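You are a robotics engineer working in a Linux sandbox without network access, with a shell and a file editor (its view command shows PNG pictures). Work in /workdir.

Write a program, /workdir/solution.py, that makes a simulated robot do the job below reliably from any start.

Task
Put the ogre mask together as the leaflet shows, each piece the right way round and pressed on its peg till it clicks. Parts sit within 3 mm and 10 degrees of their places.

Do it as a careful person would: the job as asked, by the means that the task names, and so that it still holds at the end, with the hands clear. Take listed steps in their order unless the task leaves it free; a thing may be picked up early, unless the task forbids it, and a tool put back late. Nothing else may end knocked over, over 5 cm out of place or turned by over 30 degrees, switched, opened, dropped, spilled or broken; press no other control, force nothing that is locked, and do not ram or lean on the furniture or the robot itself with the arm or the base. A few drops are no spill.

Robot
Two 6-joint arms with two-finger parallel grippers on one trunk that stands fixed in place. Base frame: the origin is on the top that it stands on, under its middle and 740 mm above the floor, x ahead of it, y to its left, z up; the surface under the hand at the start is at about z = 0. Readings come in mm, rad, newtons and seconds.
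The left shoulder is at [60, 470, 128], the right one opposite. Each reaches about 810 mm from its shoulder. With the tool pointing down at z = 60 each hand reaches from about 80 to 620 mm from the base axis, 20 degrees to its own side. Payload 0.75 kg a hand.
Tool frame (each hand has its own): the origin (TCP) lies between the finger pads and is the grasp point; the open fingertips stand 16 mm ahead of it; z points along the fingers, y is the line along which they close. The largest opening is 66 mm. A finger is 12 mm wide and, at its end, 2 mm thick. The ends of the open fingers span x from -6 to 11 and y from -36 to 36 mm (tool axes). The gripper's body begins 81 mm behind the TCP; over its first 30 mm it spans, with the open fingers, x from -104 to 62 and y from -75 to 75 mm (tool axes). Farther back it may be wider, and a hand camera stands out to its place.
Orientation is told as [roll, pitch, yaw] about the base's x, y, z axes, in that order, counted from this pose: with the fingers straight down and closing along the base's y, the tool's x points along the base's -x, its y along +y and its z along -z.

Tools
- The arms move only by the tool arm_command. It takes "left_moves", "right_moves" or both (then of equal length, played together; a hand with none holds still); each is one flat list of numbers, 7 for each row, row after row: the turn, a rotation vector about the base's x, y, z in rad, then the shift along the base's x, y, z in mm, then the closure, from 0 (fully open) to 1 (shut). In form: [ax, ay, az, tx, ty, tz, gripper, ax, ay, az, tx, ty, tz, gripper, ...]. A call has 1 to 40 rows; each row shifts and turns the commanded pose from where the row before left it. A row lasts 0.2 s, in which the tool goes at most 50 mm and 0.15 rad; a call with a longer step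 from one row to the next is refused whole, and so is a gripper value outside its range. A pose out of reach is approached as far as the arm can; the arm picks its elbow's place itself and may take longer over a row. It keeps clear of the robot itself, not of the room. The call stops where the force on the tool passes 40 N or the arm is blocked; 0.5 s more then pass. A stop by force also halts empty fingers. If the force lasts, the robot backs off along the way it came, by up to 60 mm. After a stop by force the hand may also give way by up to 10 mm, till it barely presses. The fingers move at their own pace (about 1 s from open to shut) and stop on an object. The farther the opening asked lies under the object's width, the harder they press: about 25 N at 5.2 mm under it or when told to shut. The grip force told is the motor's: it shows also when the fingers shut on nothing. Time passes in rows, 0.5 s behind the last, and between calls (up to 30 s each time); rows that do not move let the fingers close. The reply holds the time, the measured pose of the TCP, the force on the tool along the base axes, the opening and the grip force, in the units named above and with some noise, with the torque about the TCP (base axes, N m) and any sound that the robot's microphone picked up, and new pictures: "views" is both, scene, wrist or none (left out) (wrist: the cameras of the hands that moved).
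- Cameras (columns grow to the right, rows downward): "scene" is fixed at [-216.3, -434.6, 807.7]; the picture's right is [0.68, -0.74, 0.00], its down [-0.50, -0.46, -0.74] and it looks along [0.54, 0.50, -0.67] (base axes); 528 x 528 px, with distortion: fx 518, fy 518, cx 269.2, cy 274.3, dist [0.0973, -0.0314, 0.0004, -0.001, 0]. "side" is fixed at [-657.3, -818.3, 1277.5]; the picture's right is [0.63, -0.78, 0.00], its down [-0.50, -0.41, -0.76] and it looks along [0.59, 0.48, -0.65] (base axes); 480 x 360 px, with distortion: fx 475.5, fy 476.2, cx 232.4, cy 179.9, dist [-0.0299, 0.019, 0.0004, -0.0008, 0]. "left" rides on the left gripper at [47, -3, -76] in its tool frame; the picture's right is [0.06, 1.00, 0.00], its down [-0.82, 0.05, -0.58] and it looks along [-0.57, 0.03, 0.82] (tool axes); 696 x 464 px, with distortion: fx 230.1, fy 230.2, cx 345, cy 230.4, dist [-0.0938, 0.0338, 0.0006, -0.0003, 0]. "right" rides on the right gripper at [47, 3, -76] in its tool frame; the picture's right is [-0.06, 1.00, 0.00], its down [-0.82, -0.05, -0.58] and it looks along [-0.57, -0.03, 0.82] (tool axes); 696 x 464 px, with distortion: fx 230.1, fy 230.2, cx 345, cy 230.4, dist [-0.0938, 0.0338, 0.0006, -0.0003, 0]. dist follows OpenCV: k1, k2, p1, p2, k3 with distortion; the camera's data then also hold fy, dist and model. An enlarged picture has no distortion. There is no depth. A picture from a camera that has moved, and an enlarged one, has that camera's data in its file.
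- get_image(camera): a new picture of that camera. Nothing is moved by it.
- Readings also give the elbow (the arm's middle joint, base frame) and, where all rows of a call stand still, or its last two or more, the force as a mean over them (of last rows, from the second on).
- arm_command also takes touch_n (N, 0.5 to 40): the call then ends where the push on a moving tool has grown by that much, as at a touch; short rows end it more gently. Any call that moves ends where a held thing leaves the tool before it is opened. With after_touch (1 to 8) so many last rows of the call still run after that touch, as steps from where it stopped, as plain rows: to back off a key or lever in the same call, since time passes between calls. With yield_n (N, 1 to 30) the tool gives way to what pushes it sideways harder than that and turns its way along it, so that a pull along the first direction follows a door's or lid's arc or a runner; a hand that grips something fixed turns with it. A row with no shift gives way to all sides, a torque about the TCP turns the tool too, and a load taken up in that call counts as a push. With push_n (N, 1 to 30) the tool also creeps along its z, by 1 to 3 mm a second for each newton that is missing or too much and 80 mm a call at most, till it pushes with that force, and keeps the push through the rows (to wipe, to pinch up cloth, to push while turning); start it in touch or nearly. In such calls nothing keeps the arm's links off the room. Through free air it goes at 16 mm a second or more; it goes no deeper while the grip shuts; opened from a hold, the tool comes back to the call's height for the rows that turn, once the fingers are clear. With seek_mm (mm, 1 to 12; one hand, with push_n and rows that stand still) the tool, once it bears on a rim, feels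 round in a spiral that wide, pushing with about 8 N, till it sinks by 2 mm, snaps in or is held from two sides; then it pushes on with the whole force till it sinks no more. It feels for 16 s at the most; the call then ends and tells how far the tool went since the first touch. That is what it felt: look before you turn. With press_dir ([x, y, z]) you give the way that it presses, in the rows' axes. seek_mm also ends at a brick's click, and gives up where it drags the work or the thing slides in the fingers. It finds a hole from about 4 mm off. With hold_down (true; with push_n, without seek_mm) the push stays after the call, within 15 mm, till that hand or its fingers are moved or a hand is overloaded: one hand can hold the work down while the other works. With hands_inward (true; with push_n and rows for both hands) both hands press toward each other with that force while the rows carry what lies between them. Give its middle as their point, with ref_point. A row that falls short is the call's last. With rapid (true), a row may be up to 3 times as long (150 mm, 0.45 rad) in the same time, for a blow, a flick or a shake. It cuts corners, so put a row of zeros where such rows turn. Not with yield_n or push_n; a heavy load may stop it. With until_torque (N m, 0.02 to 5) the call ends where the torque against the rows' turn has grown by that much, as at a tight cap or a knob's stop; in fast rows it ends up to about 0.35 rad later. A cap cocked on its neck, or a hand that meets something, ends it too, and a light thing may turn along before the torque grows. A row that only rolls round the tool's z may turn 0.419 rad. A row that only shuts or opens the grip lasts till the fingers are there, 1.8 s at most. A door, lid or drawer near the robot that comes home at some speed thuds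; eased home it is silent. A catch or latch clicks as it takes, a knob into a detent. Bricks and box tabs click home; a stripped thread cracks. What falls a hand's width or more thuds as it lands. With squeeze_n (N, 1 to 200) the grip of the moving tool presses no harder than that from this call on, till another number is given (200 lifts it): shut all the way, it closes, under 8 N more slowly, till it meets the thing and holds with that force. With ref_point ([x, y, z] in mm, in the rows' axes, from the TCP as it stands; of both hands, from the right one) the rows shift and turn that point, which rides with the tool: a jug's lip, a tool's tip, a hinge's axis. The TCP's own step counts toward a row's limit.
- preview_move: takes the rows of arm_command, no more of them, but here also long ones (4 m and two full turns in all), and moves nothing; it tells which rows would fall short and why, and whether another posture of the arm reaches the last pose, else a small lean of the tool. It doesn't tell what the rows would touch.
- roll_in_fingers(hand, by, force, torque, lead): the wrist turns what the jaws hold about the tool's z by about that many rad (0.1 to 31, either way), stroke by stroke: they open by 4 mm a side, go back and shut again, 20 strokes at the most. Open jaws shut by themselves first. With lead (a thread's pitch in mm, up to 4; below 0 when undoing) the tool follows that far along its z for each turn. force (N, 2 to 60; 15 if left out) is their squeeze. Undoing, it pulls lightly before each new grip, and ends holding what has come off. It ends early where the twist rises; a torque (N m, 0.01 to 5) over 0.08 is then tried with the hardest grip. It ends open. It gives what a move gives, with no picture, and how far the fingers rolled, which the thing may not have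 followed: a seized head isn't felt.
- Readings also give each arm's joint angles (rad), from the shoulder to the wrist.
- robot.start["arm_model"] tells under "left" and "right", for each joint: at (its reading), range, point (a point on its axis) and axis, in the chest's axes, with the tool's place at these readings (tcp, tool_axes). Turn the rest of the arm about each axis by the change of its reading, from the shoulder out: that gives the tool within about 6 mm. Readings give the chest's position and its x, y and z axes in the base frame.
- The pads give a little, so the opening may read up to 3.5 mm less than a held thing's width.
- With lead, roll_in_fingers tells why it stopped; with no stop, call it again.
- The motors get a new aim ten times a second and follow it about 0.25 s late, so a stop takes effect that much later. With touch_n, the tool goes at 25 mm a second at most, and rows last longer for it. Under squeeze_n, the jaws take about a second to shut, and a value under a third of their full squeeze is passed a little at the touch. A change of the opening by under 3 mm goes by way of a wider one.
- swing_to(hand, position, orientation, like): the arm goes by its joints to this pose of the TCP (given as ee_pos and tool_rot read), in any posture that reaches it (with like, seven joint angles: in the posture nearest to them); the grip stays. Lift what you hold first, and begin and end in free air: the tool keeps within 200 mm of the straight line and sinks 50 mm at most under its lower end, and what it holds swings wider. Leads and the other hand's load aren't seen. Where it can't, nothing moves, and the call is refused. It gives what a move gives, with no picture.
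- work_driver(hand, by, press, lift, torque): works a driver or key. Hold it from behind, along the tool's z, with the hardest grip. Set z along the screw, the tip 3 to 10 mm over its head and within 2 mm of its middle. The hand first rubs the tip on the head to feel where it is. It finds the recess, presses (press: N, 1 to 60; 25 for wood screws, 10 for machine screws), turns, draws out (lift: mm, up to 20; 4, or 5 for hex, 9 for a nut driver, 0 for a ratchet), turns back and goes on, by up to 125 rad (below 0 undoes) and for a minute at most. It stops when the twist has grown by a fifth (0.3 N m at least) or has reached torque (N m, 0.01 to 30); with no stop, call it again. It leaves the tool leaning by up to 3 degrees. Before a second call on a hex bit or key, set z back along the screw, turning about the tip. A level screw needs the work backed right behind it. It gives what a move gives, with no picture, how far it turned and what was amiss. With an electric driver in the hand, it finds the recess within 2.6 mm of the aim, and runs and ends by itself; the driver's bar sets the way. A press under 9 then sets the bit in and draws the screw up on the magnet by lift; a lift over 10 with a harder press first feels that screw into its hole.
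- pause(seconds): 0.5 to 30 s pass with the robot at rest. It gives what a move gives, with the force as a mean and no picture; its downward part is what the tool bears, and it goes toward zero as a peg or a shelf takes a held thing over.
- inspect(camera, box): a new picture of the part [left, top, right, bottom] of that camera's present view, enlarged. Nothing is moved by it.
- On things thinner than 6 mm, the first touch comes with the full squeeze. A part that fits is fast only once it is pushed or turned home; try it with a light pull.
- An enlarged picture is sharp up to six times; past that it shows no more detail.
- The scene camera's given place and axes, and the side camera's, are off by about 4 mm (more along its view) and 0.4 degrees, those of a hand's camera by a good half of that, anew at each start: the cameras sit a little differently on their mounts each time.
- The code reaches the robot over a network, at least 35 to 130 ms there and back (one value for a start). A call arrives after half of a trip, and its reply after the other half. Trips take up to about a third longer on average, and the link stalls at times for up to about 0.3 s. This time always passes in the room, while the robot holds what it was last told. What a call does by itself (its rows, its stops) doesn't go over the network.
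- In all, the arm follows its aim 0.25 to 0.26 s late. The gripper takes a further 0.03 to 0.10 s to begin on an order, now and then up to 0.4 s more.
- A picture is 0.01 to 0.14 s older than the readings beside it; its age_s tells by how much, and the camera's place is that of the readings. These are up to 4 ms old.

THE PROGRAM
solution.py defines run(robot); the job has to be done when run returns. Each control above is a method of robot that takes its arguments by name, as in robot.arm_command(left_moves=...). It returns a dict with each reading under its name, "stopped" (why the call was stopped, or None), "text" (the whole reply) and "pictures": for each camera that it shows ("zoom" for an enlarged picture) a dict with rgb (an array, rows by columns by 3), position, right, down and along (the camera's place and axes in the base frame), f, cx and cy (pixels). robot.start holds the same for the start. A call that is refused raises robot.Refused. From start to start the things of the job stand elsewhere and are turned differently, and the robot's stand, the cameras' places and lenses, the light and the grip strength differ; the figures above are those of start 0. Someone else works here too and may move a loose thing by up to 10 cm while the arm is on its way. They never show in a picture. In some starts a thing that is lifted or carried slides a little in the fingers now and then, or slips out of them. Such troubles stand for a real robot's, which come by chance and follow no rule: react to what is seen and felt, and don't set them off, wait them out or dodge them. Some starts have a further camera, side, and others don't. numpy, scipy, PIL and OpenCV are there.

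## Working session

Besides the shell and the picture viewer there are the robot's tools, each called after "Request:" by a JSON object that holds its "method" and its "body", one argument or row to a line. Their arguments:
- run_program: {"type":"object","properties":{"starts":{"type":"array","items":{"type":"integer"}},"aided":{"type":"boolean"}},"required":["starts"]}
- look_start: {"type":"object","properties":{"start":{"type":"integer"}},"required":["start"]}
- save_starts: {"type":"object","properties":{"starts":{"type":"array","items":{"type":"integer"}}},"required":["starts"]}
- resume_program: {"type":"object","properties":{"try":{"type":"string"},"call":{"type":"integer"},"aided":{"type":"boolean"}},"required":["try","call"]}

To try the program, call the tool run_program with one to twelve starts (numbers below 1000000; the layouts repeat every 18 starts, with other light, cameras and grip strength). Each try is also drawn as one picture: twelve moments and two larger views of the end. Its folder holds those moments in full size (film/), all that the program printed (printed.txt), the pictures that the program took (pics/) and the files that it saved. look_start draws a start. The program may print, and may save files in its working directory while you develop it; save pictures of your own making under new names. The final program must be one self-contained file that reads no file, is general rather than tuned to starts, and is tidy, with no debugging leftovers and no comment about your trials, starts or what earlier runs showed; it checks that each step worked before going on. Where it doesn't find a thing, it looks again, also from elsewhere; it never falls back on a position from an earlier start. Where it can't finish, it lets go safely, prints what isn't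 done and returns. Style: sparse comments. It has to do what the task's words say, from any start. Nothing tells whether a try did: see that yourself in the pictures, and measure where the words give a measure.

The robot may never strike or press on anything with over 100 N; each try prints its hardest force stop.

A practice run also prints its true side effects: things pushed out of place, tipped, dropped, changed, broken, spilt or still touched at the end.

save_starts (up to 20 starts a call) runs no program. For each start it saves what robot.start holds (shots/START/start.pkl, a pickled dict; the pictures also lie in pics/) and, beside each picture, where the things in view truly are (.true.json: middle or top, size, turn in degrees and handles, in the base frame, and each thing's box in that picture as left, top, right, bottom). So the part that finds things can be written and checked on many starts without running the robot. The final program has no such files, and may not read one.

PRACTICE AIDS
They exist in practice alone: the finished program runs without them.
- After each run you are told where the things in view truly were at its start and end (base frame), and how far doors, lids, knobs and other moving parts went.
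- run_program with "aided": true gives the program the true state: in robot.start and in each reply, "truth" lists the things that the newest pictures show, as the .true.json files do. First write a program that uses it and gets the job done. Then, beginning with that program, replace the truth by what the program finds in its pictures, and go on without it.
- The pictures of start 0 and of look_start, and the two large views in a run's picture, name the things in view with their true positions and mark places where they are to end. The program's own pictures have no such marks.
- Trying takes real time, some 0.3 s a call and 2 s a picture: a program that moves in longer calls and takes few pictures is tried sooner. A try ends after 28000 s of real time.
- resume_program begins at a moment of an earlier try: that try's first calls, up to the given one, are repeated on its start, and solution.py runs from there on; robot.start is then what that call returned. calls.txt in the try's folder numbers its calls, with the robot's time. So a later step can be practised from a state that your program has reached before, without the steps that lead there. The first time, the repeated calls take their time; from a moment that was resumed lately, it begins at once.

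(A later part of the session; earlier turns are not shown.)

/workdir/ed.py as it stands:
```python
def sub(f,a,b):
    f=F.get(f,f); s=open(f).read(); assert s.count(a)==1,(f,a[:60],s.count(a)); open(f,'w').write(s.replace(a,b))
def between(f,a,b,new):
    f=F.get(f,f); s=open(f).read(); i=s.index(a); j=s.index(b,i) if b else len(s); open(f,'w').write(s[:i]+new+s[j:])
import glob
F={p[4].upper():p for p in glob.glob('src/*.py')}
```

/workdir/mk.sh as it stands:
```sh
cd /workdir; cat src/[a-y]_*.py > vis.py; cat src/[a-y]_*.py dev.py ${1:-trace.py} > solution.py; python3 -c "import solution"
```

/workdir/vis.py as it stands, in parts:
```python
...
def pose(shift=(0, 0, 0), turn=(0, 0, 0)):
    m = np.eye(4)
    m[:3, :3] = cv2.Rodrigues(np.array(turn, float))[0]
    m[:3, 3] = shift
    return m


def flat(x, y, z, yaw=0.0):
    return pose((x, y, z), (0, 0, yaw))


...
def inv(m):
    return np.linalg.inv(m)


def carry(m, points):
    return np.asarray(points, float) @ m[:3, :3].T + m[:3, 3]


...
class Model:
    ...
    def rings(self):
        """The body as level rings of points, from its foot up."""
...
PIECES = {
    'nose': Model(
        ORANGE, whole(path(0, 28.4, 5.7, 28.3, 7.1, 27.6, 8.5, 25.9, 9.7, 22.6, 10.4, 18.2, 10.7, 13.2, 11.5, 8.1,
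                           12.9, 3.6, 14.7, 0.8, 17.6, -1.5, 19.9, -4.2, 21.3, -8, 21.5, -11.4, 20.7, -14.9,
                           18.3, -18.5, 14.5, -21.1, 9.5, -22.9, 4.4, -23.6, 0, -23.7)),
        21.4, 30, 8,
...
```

```bash
cd /workdir; for d in runs/026_* runs/028_* runs/029_*; do [ -f $d/trace.txt ] && { echo "== $d"; awk '/> mount moustache/{f=1} f&&/offset/{f=0} f' $d/trace.txt | grep -E "push|see_both|see_held" | tail -4 | sed -E 's/ +/ /g; s/push R <[^>]*>/push/' | cut -c1-150; }; done
```

```text
== runs/026_start38
 467 see_both R -> True [1] moustache rel <-0.3 -0.5 12.9 | 0.2 -0.3 -0.1>
 474 push 4.90 -> None [4] snaps 7 free 3.3 <0.2 -0.2 3.0 | 0.7 0.4 0.0>
 475 see_held R -> True [0] fit(0.79,272) w 19.6 grasp <-29.2 -2.3 8.3 | -0.6 3.0 -177.4>
 475 see_both R -> True [1] moustache rel <0.2 -0.2 3.0 | 0.8 -0.2 -0.1>
== runs/026_start39
 473 see_both R -> True [1] moustache rel <0.5 0.1 13.8 | 0.8 0.2 0.3>
 479 push 4.90 -> None [4] snaps 7 free 3.5 <-0.7 0.4 4.6 | 1.1 1.6 0.1>
 480 see_held R -> True [0] fit(0.84,284) w 19.7 grasp <-28.0 -2.4 8.7 | -0.7 3.8 -176.5>
 480 see_both R -> True [1] moustache rel <0.0 0.4 5.2 | 1.2 -0.1 0.1>
== runs/026_start40
 521 see_both R -> True [1] moustache rel <0.0 -0.2 13.4 | 0.1 0.5 -0.1>
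 533 push 4.90 -> None [7] snaps 7 free 3.5 <-0.2 -0.0 3.5 | 0.3 1.3 -0.1>
 534 see_held R -> True [0] fit(0.88,296) w 19.5 grasp <-28.8 -2.6 6.2 | -0.4 2.0 -176.1>
 534 see_both R -> True [1] moustache rel <0.0 -0.1 3.5 | 0.3 1.0 -0.1>
== runs/026_start41
 447 see_both R -> True [1] moustache rel <0.5 -0.6 11.9 | -0.1 0.5 -0.2>
 453 push 4.90 -> None [5] snaps 7 free 4.1 <-0.1 0.4 2.9 | 0.1 1.4 0.2>
 454 see_held R -> True [0] fit(0.84,292) w 19.8 grasp <-28.4 -2.2 6.8 | 0.3 3.5 -176.4>
 454 see_both R -> True [1] moustache rel <0.2 0.2 3.4 | 0.3 0.3 0.0>
== runs/026_start42
 482 see_both R -> True [1] moustache rel <0.8 0.7 12.0 | 0.3 -0.1 0.1>
 490 push 4.90 -> None [7] snaps 7 free 3.1 <0.4 -0.0 3.3 | -0.0 1.0 0.2>
 491 see_held R -> True [0] fit(0.87,305) w 19.8 grasp <-27.9 -2.5 8.0 | -0.4 3.5 -176.4>
 491 see_both R -> True [1] moustache rel <0.5 -0.2 3.6 | 0.1 -0.1 0.1>
== runs/026_start43
 476 see_both R -> True [1] moustache rel <-0.2 -0.1 14.0 | -0.5 0.1 -0.0>
 483 push 4.90 -> None [4] snaps 7 free 3.2 <0.3 0.2 2.7 | -0.4 1.4 0.3>
 484 see_held R -> True [0] fit(0.87,296) w 19.8 grasp <-27.4 -2.3 9.1 | -0.6 3.8 -177.2>
 484 see_both R -> True [1] moustache rel <0.9 -0.1 3.4 | -0.3 -0.6 0.3>
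== runs/028_start49
 481 see_both R -> True [1] moustache rel <0.6 0.2 12.5 | 0.1 0.4 0.2>
 487 push 4.90 -> None [5] snaps 7 free 4.2 <0.3 0.4 4.6 | 0.3 1.4 -0.2>
 488 see_held R -> True [0] fit(0.84,286) w 19.7 grasp <-28.2 -2.5 4.5 | -0.2 1.1 -176.7>
 488 see_both R -> True [1] moustache rel <0.1 0.4 4.5 | 0.4 1.6 -0.2>
== runs/028_start50
 510 see_both R -> True [1] moustache rel <-0.2 -0.1 13.6 | 0.1 0.8 0.0>
 516 push 4.90 -> None [4] snaps 7 free 2.7 <0.3 -0.1 4.4 | 0.2 1.6 -0.0>
 517 see_held R -> True [0] fit(0.81,281) w 19.8 grasp <-26.9 -2.3 8.0 | -0.3 1.2 -176.6>
 517 see_both R -> True [1] moustache rel <0.1 -0.1 4.3 | 0.2 1.8 -0.0>
== runs/028_start51
== runs/028_start52
== runs/028_start53
 510 see_both R -> True [1] moustache rel <0.1 0.5 11.6 | 0.1 0.3 0.2>
 516 push 4.90 -> None [5] snaps 7 free 3.2 <0.7 -0.2 5.2 | -0.2 0.6 0.0>
 517 see_held R -> True [0] fit(0.82,297) w 19.7 grasp <-22.3 -2.1 6.7 | -0.3 -0.0 -174.9>
 517 see_both R -> True [1] moustache rel <0.6 -0.1 4.7 | -0.3 1.2 0.0>
== runs/028_start54
 496 see_both R -> True [1] moustache rel <0.1 0.7 12.8 | 0.2 1.3 0.1>
 502 push 4.90 -> None [5] snaps 7 free 3.3 <-0.1 0.5 4.2 | 0.3 2.3 0.1>
 503 see_held R -> True [0] fit(0.83,276) w 19.7 grasp <-27.7 -2.4 5.6 | 0.1 1.4 -175.7>
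 503 see_both R -> True [1] moustache rel <-0.0 0.4 4.1 | 0.3 2.4 0.1>
== runs/028_start55
 543 see_both R -> True [1] moustache rel <0.4 -0.9 11.5 | -0.1 1.2 -0.5>
 548 push 4.90 -> None [4] snaps 7 free 3.7 <-0.1 0.3 3.7 | 0.2 2.1 -0.1>
 549 see_held R -> True [0] fit(0.88,300) w 19.7 grasp <-29.1 -2.2 8.2 | -0.9 2.5 -177.3>
 549 see_both R -> True [1] moustache rel <0.4 0.2 3.8 | 0.3 1.2 0.1>
== runs/028_start56
 479 see_both R -> True [1] moustache rel <0.6 -0.6 11.6 | 0.0 0.3 -0.1>
 487 push 4.90 -> None [6] snaps 7 free 3.3 <0.6 -0.3 4.5 | 0.1 0.9 -0.2>
 488 see_held R -> True [0] fit(0.87,291) w 19.7 grasp <-26.8 -2.2 7.1 | -0.1 5.1 -176.1>
 488 see_both R -> True [1] moustache rel <0.9 -0.3 5.4 | 0.2 -1.6 -0.3>
== runs/028_start57
 479 see_both R -> True [1] moustache rel <0.7 -0.2 13.1 | 0.7 0.0 0.1>
 489 push 4.90 -> None [9] snaps 7 free 3.9 <0.2 0.5 3.4 | 0.9 1.3 0.0>
 490 see_held R -> True [0] fit(0.88,313) w 19.9 grasp <-25.8 -2.4 8.8 | -0.7 0.9 -175.8>
 490 see_both R -> True [1] moustache rel <0.1 0.5 3.4 | 0.9 0.9 0.0>
== runs/028_start58
 524 see_both R -> True [1] moustache rel <0.2 0.2 12.9 | 0.3 0.8 0.0>
 530 push 4.90 -> None [5] snaps 7 free 3.2 <-0.0 0.3 3.8 | 0.5 1.5 0.1>
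 531 see_held R -> True [0] fit(0.80,276) w 19.9 grasp <-27.3 -2.3 6.4 | -0.7 0.9 -176.6>
 531 see_both R -> True [1] moustache rel <0.2 0.4 3.6 | 0.5 1.1 -0.0>
== runs/028_start59
 427 see_both R -> True [1] moustache rel <0.2 -0.5 13.7 | 0.0 -0.0 0.1>
 434 push 4.90 -> None [6] snaps 7 free 3.1 <0.1 -0.2 3.8 | 0.0 0.9 -0.3>
 435 see_held R -> True [0] fit(0.86,282) w 19.5 grasp <-29.8 -2.5 8.1 | -0.6 3.7 -176.8>
 435 see_both R -> True [1] moustache rel <0.5 -0.2 4.3 | 0.1 -0.2 -0.3>
== runs/028_start60
 486 see_both R -> True [1] moustache rel <-0.0 0.5 13.9 | 0.1 0.5 0.0>
 500 push 4.90 -> None [12] snaps 7 free 2.8 <-0.2 0.1 1.8 | -0.1 1.7 -0.2>
 501 see_held R -> True [0] fit(0.81,266) w 19.9 grasp <-28.5 -2.4 7.1 | -0.2 4.2 -176.2>
 501 see_both R -> True [1] moustache rel <0.4 0.2 2.7 | 0.1 -0.1 -0.3>
== runs/029_start49
 505 see_both R -> True [1] moustache rel <0.1 0.3 12.9 | 0.0 1.4 0.0>
 515 push 4.90 -> None [8] snaps 7 free 2.8 <0.3 0.5 5.2 | 0.1 2.3 0.1>
 516 see_held R -> True [0] fit(0.83,285) w 19.6 grasp <-28.5 -2.5 7.1 | -0.8 3.7 -176.5>
 516 see_both R -> True [1] moustache rel <0.7 0.5 5.7 | 0.3 0.5 0.1>
== runs/029_start51
 601 see_both R -> True [1] moustache rel <0.5 0.7 12.4 | 0.6 1.2 0.0>
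 611 push 4.90 -> None [7] snaps 7 free 2.3 <0.4 -0.6 2.4 | 0.2 2.6 -0.1>
 612 see_held R -> True [0] fit(0.82,294) w 19.7 grasp <-25.2 -2.2 7.2 | -0.7 2.8 -175.2>
 612 see_both R -> True [1] moustache rel <0.6 -0.3 2.7 | 0.4 1.6 -0.2>
== runs/029_start52
 514 see_both R -> True [1] moustache rel <0.9 -0.3 12.3 | -0.2 0.4 -0.1>
 521 push 4.90 -> None [6] snaps 7 free 4.1 <0.7 -0.2 4.7 | 0.3 1.3 -0.0>
 522 see_held R -> True [0] fit(0.84,278) w 19.6 grasp <-28.3 -2.3 4.2 | -0.5 2.1 -177.1>
 522 see_both R -> True [1] moustache rel <0.6 -0.3 4.5 | 0.3 1.6 -0.1>
== runs/029_start61
 470 see_both R -> True [1] moustache rel <1.1 -0.4 14.2 | -0.0 -0.1 0.0>
 475 push 4.90 -> None [4] snaps 7 free 3.1 <0.5 -0.1 4.7 | 0.2 1.1 -0.1>
 476 see_held R -> True [0] fit(0.88,285) w 19.7 grasp <-27.9 -2.3 10.0 | 0.7 3.5 -175.7>
 476 see_both R -> True [1] moustache rel <0.4 -0.2 5.1 | 0.2 0.5 -0.0>
== runs/029_start62
 477 see_both R -> True [1] moustache rel <0.8 0.3 14.3 | 0.0 0.5 0.2>
 484 push 4.90 -> None [6] snaps 7 free 2.8 <-0.0 0.0 3.3 | 0.3 1.9 -0.2>
 485 see_held R -> True [0] fit(0.80,267) w 19.7 grasp <-27.8 -2.4 8.4 | -0.4 2.7 -176.8>
 485 see_both R -> True [1] moustache rel <0.1 -0.0 3.6 | 0.4 1.2 -0.2>
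== runs/029_start63
 492 see_both R -> True [1] moustache rel <-0.2 0.0 11.3 | 0.6 -0.3 0.3>
 497 push 4.90 -> None [5] snaps 7 free 3.5 <-0.6 0.4 3.5 | 1.5 0.8 -0.1>
 498 see_held R -> True [0] fit(0.73,259) w 20.0 grasp <28.5 -2.3 7.1 | -1.0 0.5 -3.6>
 498 see_both R -> True [1] moustache rel <-0.7 0.5 3.3 | 1.6 0.6 -0.0>
```

```bash
cd /workdir; python - <<'EOF'
import cv2,numpy as np
ims=[cv2.imread(p) for p in ['runs/031_start70/pics/528_zoom.png','runs/031_start70/pics/538_zoom.png','runs/031_start75/pics/563_zoom.png','runs/031_start75/pics/572_zoom.png']]
ims=[cv2.resize(i,(696,464)) for i in ims]
cv2.imwrite('v/s4.png',np.vstack([np.hstack(ims[:2]),np.hstack(ims[2:])]))
EOF
sed -n 1,75p src/d_vision.py; cat dbg.py | head -40; cat dev.py
```

```text
# ---------------------------------------------------------------- vision

FINE = [(1.1, 5), (0.7, 4), (0.45, 3)]


class View:
    """One picture; `read` is its camera's pose by the arm's readings."""

    def __init__(self, picture):
        self.rgb = np.asarray(picture['rgb'], np.float32)
        self.f, self.fy = picture['f'], picture.get('fy', picture['f'])
        self.centre = np.array([picture['cx'], picture['cy']])
        self.dist = picture.get('dist', np.zeros(5))
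        axes = np.array([picture['right'], picture['down'], picture['along']]).T
        self.read = pose(picture['position'], Rotation.from_matrix(axes).as_rotvec())
        self.size = np.array(self.rgb.shape[1::-1])
        self.blurs = {}

    def blurred(self, pixels):
        level = round(3 * np.log2(max(pixels, 0.4)))
        if level not in self.blurs:
            self.blurs[level] = cv2.GaussianBlur(self.rgb, (0, 0), 2 ** (level / 3))
        return self.blurs[level]

    def pixel(self, points):
        """Where points given in the camera's frame show."""
        xy = np.clip(points[..., :2] / np.maximum(points[..., 2:], 1e-3), -3, 3)
        x, y = xy[..., 0], xy[..., 1]
        r2 = x * x + y * y
        k1, k2, p1, p2 = self.dist[:4]
        gain = 1 + k1 * r2 + k2 * r2 * r2
        u = x * gain + 2 * p1 * x * y + p2 * (r2 + 2 * x * x)
        v = y * gain + p1 * (r2 + 2 * y * y) + 2 * p2 * x * y
        return np.stack([u * self.f, v * self.fy], -1) + self.centre

    def shows(self, uv, margin=1):
        return ((uv >= margin) & (uv <= self.size - 1 - margin)).all(-1)

    def blank(self):
        return np.zeros(self.rgb.shape[:2], np.uint8)

    def cover(self, image, points):
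        """Marks the convex hull of points given in the camera's frame."""
        points = points[points[:, 2] > 5]
        if len(points) > 2:
            fill(image, cv2.convexHull(self.pixel(points).astype(np.float32))[:, 0], 255)

    def cover_piece(self, image, model, place):
        rings = self.pixel(carry(place, model.rings()))
        ribs = rings[:, ::3].swapaxes(0, 1)
        for patch in [*rings, *np.hstack([ribs, np.roll(ribs, 1, 0)[:, ::-1]])]:
            fill(image, patch, 255)

    def rectify(self, plane, xs, ys):
        """The picture on a grid of a plane whose pose in the camera's frame is given."""
        x, y = np.meshgrid(xs, ys)
        uv = self.pixel(carry(plane, np.dstack([x, y, 0 * x])))
        return lookup(self.rgb, uv), uv


def silhouette(model, view, place):
    """The points of a body that bound its image, and the ways outward from them."""
    rings = model.rings()
    eye = inv(place)[:3, 3]
    tangent = np.c_[model.outward[:, ::-1] * (-1, 1), np.zeros(len(model.rim))]
    outward = unit(np.cross(tangent, eye - rings[1]))
    rings, outward = np.hstack([rings, rings]), np.vstack([outward, -outward])
    points = rings[np.argmax((rings * outward).sum(-1), 0), np.arange(len(outward))]
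    body = view.blank()
    view.cover_piece(body, model, place)
    free = lookup(body, view.pixel(carry(place, points + 1.0 * outward))[None])[0] < 128
    return points[free], outward[free]

from vis import *
import pickle
def load(run):
    L=pickle.load(open(f'runs/{run}/log.pkl','rb'))
    for i,d in enumerate(L):
        for k,x in L[max(i-1,0)].items():
            if k.startswith(('left_','right_')): d.setdefault(k,x)
        for p in d['pictures'].values(): p['rgb']=cv2.imdecode(p['jpg'],1)
    return L
def overlay(view,model,place,im=None,col=(0,255,255)):
    im=np.clip(view.rgb,0,255).astype(np.uint8).copy() if im is None else im
    P=[model.surface(model.edges[None,:,:2])[0]] if len(model.edges) else []
    if model is not MASK: P.append(silhouette(model,view,place)[0])
    for u in view.pixel(carry(place,np.vstack(P))):
        if view.shows(u): cv2.circle(im,tuple(np.round(u*16).astype(int)),18,col,-1,cv2.LINE_AA,4)
    return im
def sheet(I,n,name='a',w=None):
    if w: I=[cv2.resize(i,(w,w*460//696),interpolation=cv2.INTER_AREA) for i in I]
    else: I=[i[:460] for i in I]
    I=I+[I[0]*0]*(-len(I)%n)
    cv2.imwrite(f'/workdir/v/{name}.png',np.vstack([np.hstack(I[r:r+n]) for r in range(0,len(I),n)])[...,::-1])
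np.set_printoptions(precision=2,suppress=True,linewidth=170)
import json,glob
NM = {'carved nose': 'nose', 'round eye': 'eye', 'gilt diadem': 'diadem', 'fanged mouth': 'mouth', 'brow jewel': 'jewel', 'ogre mask': 'mask'}
def truth(i):
    tr={(NM.get(t['name'],t['name']),*t['centre'][:2],t.get('yaw')) for f in glob.glob(f'/workdir/shots/{i%18}/pics/*.true.json') for t in json.load(open(f))['things'] if 'centre' in t}
    out=[]
    for n,x,y,a in sorted(tr,key=lambda t:t[:3]):
        if n=='mask': out.append((n,flat(x,y,30,np.radians(a))))
        elif n in PIECES:
            m=PIECES[n]; c=(m.outline.max(0)+m.outline.min(0))/2; out.append((n,flat(x,y,0,np.radians(a))@flat(-c[0],-c[1],0)))
    return out
PEGS=[np.array(p)*(s,1,1) for p in FLAT_PEGS+[EYE_PEG] for s in (1,-1)]
def hid(v,place,h=None):
    h=v.blank() if h is None else h.copy()
    for p in PEGS:
        o=oval(0,0,5.2,n=12) if abs(p[0])==EYE_PEG[0] else oblong(0,0,7.1,3.5)
        v.cover(h,carry(place,np.vstack([np.c_[o,0*o[:,0]],np.c_[o*.8,0*o[:,0]+8]])+p))
    return h


import pickle, time
class Logged:
    def __init__(s, robot):
        s.r = robot; s.start = robot.start; s.Refused = robot.Refused; s.log = []; s.tag = ''; s.keep('start', {}, robot.start)
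    def keep(s, name, kw, r):
        d = {k: v for k, v in r.items() if k != 'pictures'}
        d['pictures'] = {c: {**{a: b for a, b in p.items() if a != 'rgb'}, 'jpg': cv2.imencode('.jpg', p['rgb'], [1, 95, cv2.IMWRITE_JPEG_SAMPLING_FACTOR, cv2.IMWRITE_JPEG_SAMPLING_FACTOR_444])[1]} for c, p in r.get('pictures', {}).items()}
        d['tag'] = s.tag; d['call'] = name; d['kw'] = kw; s.log.append(d); return r
    def __getattr__(s, name):
        return lambda **kw: s.keep(name, kw, getattr(s.r, name)(**kw))
    def save(s): pickle.dump(s.log, open('log.pkl', 'wb'))
np.set_printoptions(precision=2, suppress=True, linewidth=200)
NM = {'carved nose': 'nose', 'round eye': 'eye', 'gilt diadem': 'diadem', 'fanged mouth': 'mouth', 'brow jewel': 'jewel', 'ogre mask': 'mask'}
```

View /workdir/v/s4.png

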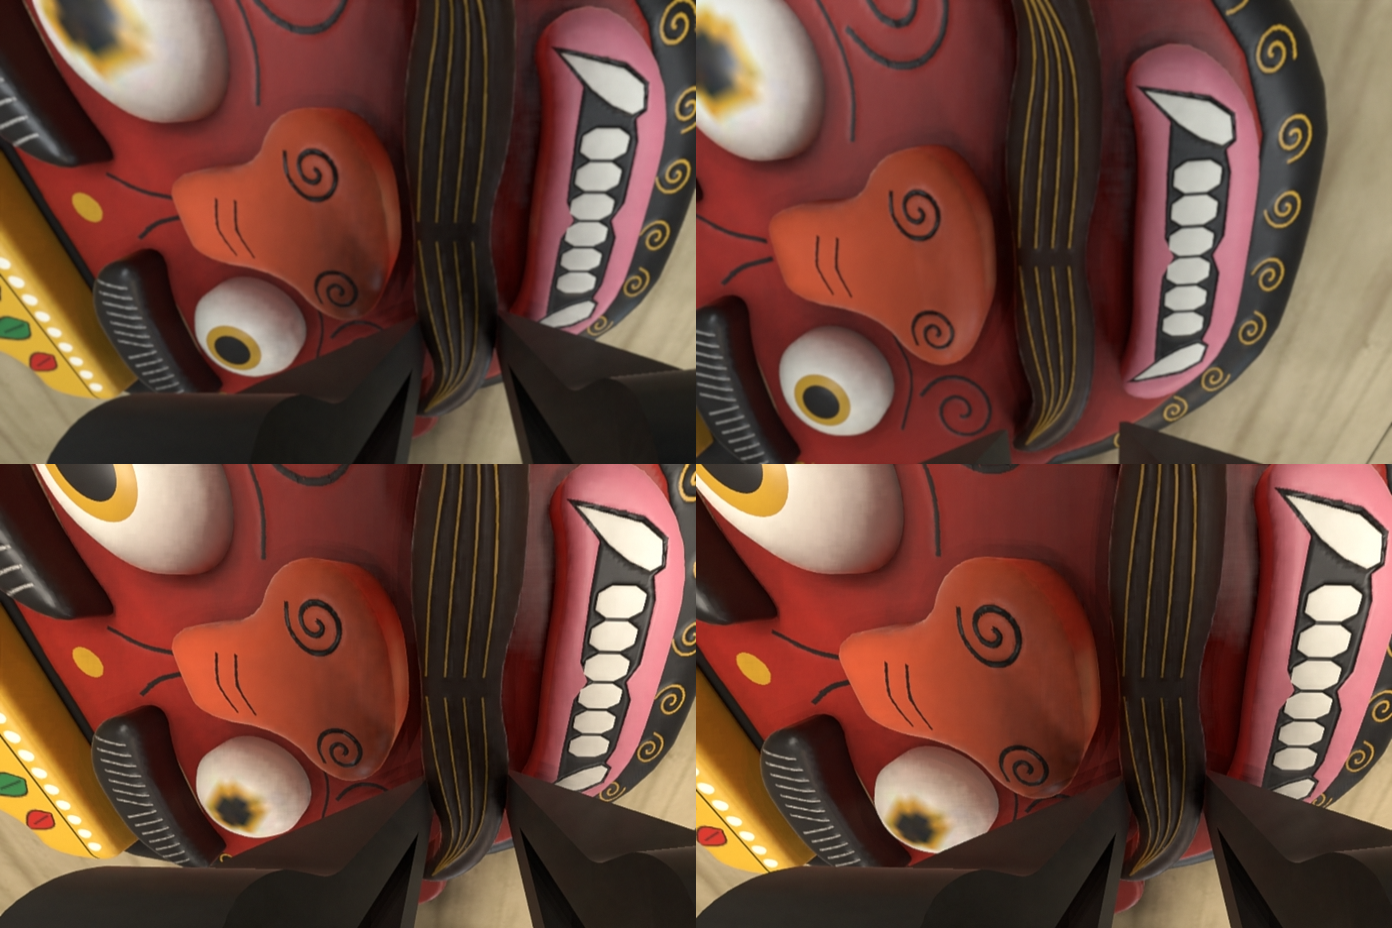

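```bash
cd /workdir; cat > w6.py <<'EOF'
from vis import *
nose=PIECES['nose'].rings().reshape(-1,3); mouth=PIECES['mouth'].rings().reshape(-1,3)+(0,-72.1,0)
rim=PIECES['moustache'].rim
def room(x,z,flare,yaw=-0.06):
    g=flat(x,-2.3,0,yaw); r=carry(inv(g),np.c_[rim,0*rim[:,0]]); r=r[abs(r[:,0])<5.3]
    hi,lo=r[:,1].max(),r[:,1].min()
    G=inv(pose((0,-38,z))@g); out=[]
    for P,s,e in ((nose,1,hi),(mouth,-1,-lo)):
        p=carry(G,P); p=p[(p[:,2]>0)&(abs(p[:,0])<5.3+flare*p[:,2])]
        out.append((s*p[:,1]-e-2.3-0.6*p[:,2]).min(initial=30)-1.4)
    return sum(out),out,hi-lo,(hi+lo)/2-2.3
for flare in (0.17,0.35):
    print('flare',flare,'no-pop cases',[round(room(x,z,flare)[0],1) for x,z in ((22.3,11.4),(25.2,9.9),(28.3,8.7))])
    for x in (22,24,26,28,29,30,31,32,33):
        print(x,[round(float(room(x,z,flare)[0]),1) for z in (4,6,8,10,12)],np.round(room(x,8,flare)[1],1),np.round(room(x,8,flare)[2:],1))
EOF
python w6.py
```

```text
flare 0.17 no-pop cases [np.float64(2.8), np.float64(2.9), np.float64(29.3)]
22 [-7.3, -4.9, -2.2, 1.0, 3.5] [-4.3  2.2] [20.5 -1.9]
24 [-6.8, -4.3, -1.2, 1.4, 4.3] [-2.8  1.6] [20.5 -2. ]
26 [-4.8, -1.9, 1.3, 4.1, 7.4] [0.6 0.7] [20.3 -2.2]
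28 [0.8, 27.6, 28.8, 30.0, 31.4] [28.6  0.2] [19.9 -2.6]
29 [26.5, 27.7, 28.9, 30.1, 31.3] [28.6  0.3] [19.9 -2.6]
30 [26.7, 27.9, 29.1, 30.3, 31.5] [28.6  0.5] [19.5 -2.7]
31 [26.8, 28.0, 29.2, 30.4, 31.6] [28.6  0.6] [19.2 -2.7]
32 [27.0, 28.2, 29.4, 30.6, 31.8] [28.6  0.8] [18.9 -2.8]
33 [27.0, 28.2, 29.4, 30.6, 31.8] [28.6  0.8] [18.7 -3. ]
flare 0.35 no-pop cases [np.float64(0.6), np.float64(-0.9), np.float64(0.7)]
22 [-10.2, -7.3, -4.0, -1.1, 1.7] [-6.2  2.2] [20.5 -1.9]
24 [-10.0, -7.4, -4.1, -1.1, 2.5] [-5.3  1.2] [20.5 -2. ]
26 [-9.0, -5.9, -3.3, -0.0, 3.1] [-3.7  0.4] [20.3 -2.2]
28 [-7.2, -4.5, -0.8, 2.6, 6.0] [-1.1  0.2] [19.9 -2.6]
29 [-6.5, -2.7, 1.0, 4.4, 31.3] [0.7 0.3] [19.9 -2.6]
30 [-4.2, -0.8, 4.1, 30.3, 31.5] [3.6 0.5] [19.5 -2.7]
31 [-2.2, 28.0, 29.2, 30.4, 31.6] [28.6  0.6] [19.2 -2.7]
32 [27.0, 28.2, 29.4, 30.6, 31.8] [28.6  0.8] [18.9 -2.8]
33 [27.0, 28.2, 29.4, 30.6, 31.8] [28.6  0.8] [18.7 -3. ]
```

```bash
cd /workdir; cat > p8.py <<'EOF'
from ed import sub
sub('H', "'moustache': (20.5, [(28, -2.2, 8, -0.06), (-28, -2.2, 8, np.pi + 0.06)]),", "'moustache': (20.5, [(32, -2.4, 8, -0.06), (-32, -2.4, 8, np.pi + 0.06)]),")
EOF
PYTHONPATH=. python p8.py; bash mk.sh; python -c "import solution; print('ok')"
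```

```text
ok
```

Request:
{"method": "run_program", "body": {
  "starts": [70,75,76,77,78,79]
}}

```text
start 70: the program ran to its end; ended at 1030 s after 805 calls; force stops 0; side effects: none; picture: runs/032_start70/film.png
truly, at the start (base frame, mm): ogre mask middle [268.0, -118.0, 19.0], turned -89.0 degrees; carved nose middle [328.0, 50.0, 15.0], turned -99.0 degrees; round eye middle [122.0, 100.0, 10.0], turned -4.0 degrees; round eye middle [438.0, 227.0, 10.0], turned -18.0 degrees; gilt diadem middle [414.0, 71.0, 12.0], turned -99.0 degrees; eyebrow middle [469.0, 169.0, 8.0], turned 58.0 degrees; eyebrow middle [177.0, 301.0, 8.0], turned -37.0 degrees; fanged mouth middle [320.0, 356.0, 8.0], turned -67.0 degrees; moustache middle [329.0, 201.0, 8.0], turned -111.0 degrees; ear ornament middle [214.0, 182.0, 10.0], turned 63.0 degrees; ear ornament middle [428.0, 326.0, 10.0], turned 10.0 degrees; brow jewel middle [582.0, 198.0, 8.0], turned 56.0 degrees; leaflet middle [583.0, -159.0, 133.0], turned -99.0 degrees
truly, at the end (base frame, mm): ogre mask middle [267.0, -121.0, 19.0], turned -91.0 degrees; carved nose middle [267.0, -121.0, 45.0], turned -90.0 degrees; round eye middle [291.0, -155.0, 40.0], turned -35.0 degrees; round eye middle [291.0, -87.0, 40.0], turned -18.0 degrees; gilt diadem middle [362.0, -122.0, 42.0], turned -91.0 degrees; eyebrow middle [321.0, -158.0, 38.0], turned -90.0 degrees; eyebrow middle [322.0, -86.0, 38.0], turned -91.0 degrees; fanged mouth middle [193.0, -121.0, 38.0], turned -91.0 degrees; moustache middle [227.0, -121.0, 38.0], turned -89.0 degrees; ear ornament middle [272.0, -211.0, 24.0], turned -89.0 degrees; ear ornament middle [274.0, -31.0, 24.0], turned -91.0 degrees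; brow jewel middle [356.0, -122.0, 53.0], turned 56.0 degrees; leaflet middle [583.0, -159.0, 133.0], turned -99.0 degrees; enamel tin middle [518.0, -569.0, 26.0], turned -99.0 degrees; enamel tin middle [586.0, -525.0, 26.0], turned -99.0 degrees; enamel tin middle [500.0, -678.0, 26.0], turned -99.0 degrees
truly, parts that move: desk fan speed dial turns from 0 (shut) to 120 (open) degrees: 0 at the start, 0 to 0 on the way, 0 at the end
The mask is put together.
cpu 33 mounted 11 setbacks 2 ['see_piece: the diadem is not where it was', 'see_held: the piece is not in the fingers']

start 75: the program ran to its end; ended at 933 s after 737 calls; force stops 0; side effects: none; picture: runs/032_start75/film.png
truly, at the start (base frame, mm): ogre mask middle [235.0, -130.0, 19.0], turned -95.0 degrees; carved nose middle [287.0, 99.0, 15.0], turned -78.0 degrees; round eye middle [292.0, 313.0, 10.0], turned -12.0 degrees; round eye middle [137.0, 99.0, 10.0], turned -122.0 degrees; gilt diadem middle [429.0, 80.0, 12.0], turned -85.0 degrees; eyebrow middle [179.0, 293.0, 8.0], turned 166.0 degrees; eyebrow middle [183.0, 152.0, 8.0], turned -82.0 degrees; fanged mouth middle [281.0, 191.0, 8.0], turned 43.0 degrees; moustache middle [408.0, 271.0, 8.0], turned 127.0 degrees; ear ornament middle [472.0, 351.0, 10.0], turned 50.0 degrees; ear ornament middle [537.0, 177.0, 10.0], turned 2.0 degrees; brow jewel middle [272.0, 267.0, 8.0], turned 43.0 degrees; leaflet middle [583.0, -159.0, 133.0], turned -99.0 degrees
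truly, at the end (base frame, mm): ogre mask middle [234.0, -132.0, 19.0], turned -96.0 degrees; carved nose middle [235.0, -132.0, 45.0], turned -96.0 degrees; round eye middle [261.0, -101.0, 40.0], turned -20.0 degrees; round eye middle [254.0, -169.0, 40.0], turned -158.0 degrees; gilt diadem middle [329.0, -142.0, 42.0], turned -96.0 degrees; eyebrow middle [292.0, -102.0, 38.0], turned -97.0 degrees; eyebrow middle [285.0, -174.0, 38.0], turned -97.0 degrees; fanged mouth middle [161.0, -125.0, 38.0], turned -96.0 degrees; moustache middle [194.0, -128.0, 38.0], turned -96.0 degrees; ear ornament middle [249.0, -43.0, 24.0], turned -96.0 degrees; ear ornament middle [231.0, -222.0, 24.0], turned -95.0 degrees; brow jewel middle [322.0, -141.0, 53.0], turned 62.0 degrees; leaflet middle [583.0, -159.0, 133.0], turned -99.0 degrees; enamel tin middle [518.0, -569.0, 26.0], turned -99.0 degrees; enamel tin middle [586.0, -525.0, 26.0], turned -99.0 degrees; enamel tin middle [500.0, -678.0, 26.0], turned -99.0 degrees
truly, parts that move: desk fan speed dial turns from 0 (shut) to 120 (open) degrees: 0 at the start, 0 to 0 on the way, 0 at the end
The mask is put together.
cpu 26 mounted 11 setbacks 0 []

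start 76: the program ran to its end; ended at 925 s after 748 calls; force stops 0; side effects: none; picture: runs/032_start76/film.png
truly, at the start (base frame, mm): ogre mask middle [308.0, -72.0, 19.0], turned -107.0 degrees; carved nose middle [330.0, 110.0, 15.0], turned -110.0 degrees; round eye middle [234.0, 150.0, 10.0], turned -152.0 degrees; round eye middle [487.0, 318.0, 10.0], turned 86.0 degrees; gilt diadem middle [640.0, 320.0, 12.0], turned -36.0 degrees; eyebrow middle [216.0, 300.0, 8.0], turned 140.0 degrees; eyebrow middle [114.0, 151.0, 8.0], turned -80.0 degrees; fanged mouth middle [97.0, 300.0, 8.0], turned 140.0 degrees; moustache middle [357.0, 207.0, 8.0], turned 133.0 degrees; ear ornament middle [464.0, 133.0, 10.0], turned -26.0 degrees; ear ornament middle [518.0, 197.0, 10.0], turned 72.0 degrees; brow jewel middle [262.0, 193.0, 8.0], turned -134.0 degrees; leaflet middle [597.0, -132.0, 133.0], turned -101.0 degrees
truly, at the end (base frame, mm): ogre mask middle [306.0, -74.0, 19.0], turned -107.0 degrees; carved nose middle [307.0, -74.0, 45.0], turned -107.0 degrees; round eye middle [319.0, -114.0, 40.0], turned -168.0 degrees; round eye middle [340.0, -49.0, 40.0], turned 69.0 degrees; gilt diadem middle [398.0, -103.0, 42.0], turned -107.0 degrees; eyebrow middle [370.0, -56.0, 38.0], turned -108.0 degrees; eyebrow middle [348.0, -125.0, 38.0], turned -107.0 degrees; fanged mouth middle [236.0, -52.0, 38.0], turned -107.0 degrees; moustache middle [269.0, -62.0, 38.0], turned -107.0 degrees; ear ornament middle [286.0, -162.0, 24.0], turned -107.0 degrees; ear ornament middle [339.0, 10.0, 24.0], turned -107.0 degrees; brow jewel middle [392.0, -101.0, 53.0], turned -151.0 degrees; enamel tin middle [553.0, -534.0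, 26.0], turned -99.0 degrees; leaflet middle [597.0, -132.0, 133.0], turned -101.0 degrees; enamel tin middle [621.0, -489.0, 26.0], turned -99.0 degrees; enamel tin middle [535.0, -642.0, 26.0], turned -99.0 degrees
truly, parts that move: desk fan speed dial turns from 0 (shut) to 120 (open) degrees: 0 at the start, 0 to 0 on the way, 0 at the end
The mask is put together.
cpu 26 mounted 11 setbacks 1 ['see_piece: the eyebrow is not where it was']

start 77: the program ran to its end; ended at 896 s after 722 calls; force stops 0; side effects: none; picture: runs/032_start77/film.png
truly, at the start (base frame, mm): ogre mask middle [275.0, -103.0, 19.0], turned -110.0 degrees; carved nose middle [220.0, 71.0, 15.0], turned -115.0 degrees; round eye middle [73.0, 70.0, 10.0], turned -167.0 degrees; round eye middle [138.0, 81.0, 10.0], turned -141.0 degrees; gilt diadem middle [429.0, 68.0, 12.0], turned -100.0 degrees; eyebrow middle [196.0, 322.0, 8.0], turned 112.0 degrees; eyebrow middle [529.0, 142.0, 8.0], turned 110.0 degrees; fanged mouth middle [73.0, 157.0, 8.0], turned -117.0 degrees; moustache middle [369.0, 214.0, 8.0], turned 20.0 degrees; ear ornament middle [108.0, 288.0, 10.0], turned 90.0 degrees; ear ornament middle [365.0, 336.0, 10.0], turned -146.0 degrees; brow jewel middle [599.0, 222.0, 8.0], turned 68.0 degrees; leaflet middle [583.0, -159.0, 133.0], turned -99.0 degrees
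truly, at the end (base frame, mm): ogre mask middle [273.0, -104.0, 19.0], turned -111.0 degrees; carved nose middle [274.0, -105.0, 45.0], turned -111.0 degrees; round eye middle [308.0, -81.0, 40.0], turned 172.0 degrees; round eye middle [284.0, -145.0, 40.0], turned 169.0 degrees; gilt diadem middle [363.0, -138.0, 42.0], turned -111.0 degrees; eyebrow middle [337.0, -90.0, 38.0], turned -112.0 degrees; eyebrow middle [312.0, -157.0, 38.0], turned -107.0 degrees; fanged mouth middle [204.0, -78.0, 38.0], turned -111.0 degrees; moustache middle [236.0, -90.0, 38.0], turned -111.0 degrees; ear ornament middle [247.0, -191.0, 24.0], turned -111.0 degrees; ear ornament middle [311.0, -22.0, 24.0], turned 69.0 degrees; brow jewel middle [357.0, -136.0, 53.0], turned 19.0 degrees; leaflet middle [583.0, -159.0, 133.0], turned -99.0 degrees; enamel tin middle [518.0, -569.0, 26.0], turned -99.0 degrees; enamel tin middle [586.0, -525.0, 26.0], turned -99.0 degrees; enamel tin middle [500.0, -678.0, 26.0], turned -99.0 degrees
truly, parts that move: desk fan speed dial turns from 0 (shut) to 120 (open) degrees: 0 at the start, 0 to 0 on the way, 0 at the end
The mask is put together.
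cpu 26 mounted 11 setbacks 1 ['mount: the piece has slid in the fingers']

start 78: the program ran to its end; ended at 897 s after 717 calls; force stops 0; side effects: none; picture: runs/032_start78/film.png
truly, at the start (base frame, mm): ogre mask middle [270.0, -124.0, 19.0], turned -111.0 degrees; carved nose middle [580.0, 238.0, 15.0], turned -82.0 degrees; round eye middle [204.0, 250.0, 10.0], turned 173.0 degrees; round eye middle [120.0, 313.0, 10.0], turned 64.0 degrees; gilt diadem middle [458.0, 106.0, 12.0], turned 75.0 degrees; eyebrow middle [144.0, 34.0, 8.0], turned -161.0 degrees; eyebrow middle [510.0, 200.0, 8.0], turned 108.0 degrees; fanged mouth middle [231.0, 174.0, 8.0], turned -163.0 degrees; moustache middle [355.0, 157.0, 8.0], turned -106.0 degrees; ear ornament middle [95.0, 134.0, 10.0], turned -81.0 degrees; ear ornament middle [407.0, 289.0, 10.0], turned 18.0 degrees; brow jewel middle [329.0, 241.0, 8.0], turned -136.0 degrees; leaflet middle [583.0, -159.0, 133.0], turned -99.0 degrees
truly, at the end (base frame, mm): ogre mask middle [269.0, -125.0, 19.0], turned -111.0 degrees; carved nose middle [270.0, -125.0, 45.0], turned -111.0 degrees; round eye middle [280.0, -165.0, 40.0], turned 152.0 degrees; round eye middle [304.0, -102.0, 40.0], turned 69.0 degrees; gilt diadem middle [359.0, -159.0, 42.0], turned -111.0 degrees; eyebrow middle [308.0, -178.0, 38.0], turned -111.0 degrees; eyebrow middle [334.0, -111.0, 38.0], turned -112.0 degrees; fanged mouth middle [201.0, -98.0, 38.0], turned -111.0 degrees; moustache middle [232.0, -110.0, 38.0], turned -111.0 degrees; ear ornament middle [243.0, -211.0, 24.0], turned -110.0 degrees; ear ornament middle [308.0, -43.0, 24.0], turned -111.0 degrees; brow jewel middle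 [352.0, -157.0, 53.0], turned -156.0 degrees; leaflet middle [583.0, -159.0, 133.0], turned -99.0 degrees; enamel tin middle [518.0, -569.0, 26.0], turned -99.0 degrees; enamel tin middle [586.0, -525.0, 26.0], turned -99.0 degrees; desk fan speed dial middle [539.0, 679.0, 202.0], turned to 0.0 degrees (shut 0.0, open 120.0)
truly, parts that move: desk fan speed dial turns from 0 (shut) to 120 (open) degrees: 0 at the start, 0 to 0 on the way, 0 at the end
The mask is put together.
cpu 26 mounted 11 setbacks 0 []

start 79: the program ran to its end; ended at 851 s after 704 calls; force stops 0; side effects: none; picture: runs/032_start79/film.png
truly, at the start (base frame, mm): ogre mask middle [247.0, -144.0, 19.0], turned -106.0 degrees; carved nose middle [362.0, 16.0, 15.0], turned -96.0 degrees; round eye middle [135.0, 31.0, 10.0], turned 117.0 degrees; round eye middle [259.0, 239.0, 10.0], turned 94.0 degrees; gilt diadem middle [437.0, 106.0, 12.0], turned -133.0 degrees; eyebrow middle [169.0, 181.0, 8.0], turned -7.0 degrees; eyebrow middle [340.0, 323.0, 8.0], turned -145.0 degrees; fanged mouth middle [171.0, 292.0, 8.0], turned -9.0 degrees; moustache middle [292.0, 142.0, 8.0], turned 20.0 degrees; ear ornament middle [381.0, 219.0, 10.0], turned -107.0 degrees; ear ornament middle [526.0, 212.0, 10.0], turned -100.0 degrees; brow jewel middle [121.0, 98.0, 8.0], turned -85.0 degrees; leaflet middle [583.0, -159.0, 133.0], turned -99.0 degrees
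truly, at the end (base frame, mm): ogre mask middle [244.0, -147.0, 19.0], turned -107.0 degrees; carved nose middle [244.0, -147.0, 45.0], turned -107.0 degrees; round eye middle [257.0, -187.0, 40.0], turned 73.0 degrees; round eye middle [277.0, -122.0, 40.0], turned 81.0 degrees; gilt diadem middle [335.0, -175.0, 42.0], turned -107.0 degrees; eyebrow middle [286.0, -197.0, 38.0], turned -107.0 degrees; eyebrow middle [307.0, -129.0, 38.0], turned -106.0 degrees; fanged mouth middle [173.0, -126.0, 38.0], turned -107.0 degrees; moustache middle [206.0, -136.0, 38.0], turned -104.0 degrees; ear ornament middle [276.0, -63.0, 24.0], turned -105.0 degrees; ear ornament middle [224.0, -235.0, 24.0], turned -107.0 degrees; brow jewel middle [329.0, -173.0, 53.0], turned -130.0 degrees; enamel tin middle [518.0, -569.0, 26.0], turned -99.0 degrees; leaflet middle [583.0, -159.0, 133.0], turned -99.0 degrees; enamel tin middle [500.0, -678.0, 26.0], turned -99.0 degrees; enamel tin middle [568.0, -633.0, 26.0], turned -99.0 degrees
truly, parts that move: desk fan speed dial turns from 0 (shut) to 120 (open) degrees: 0 at the start, 0 to 0 on the way, 0 at the end
The mask is put together.
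cpu 25 mounted 11 setbacks 0 []
```

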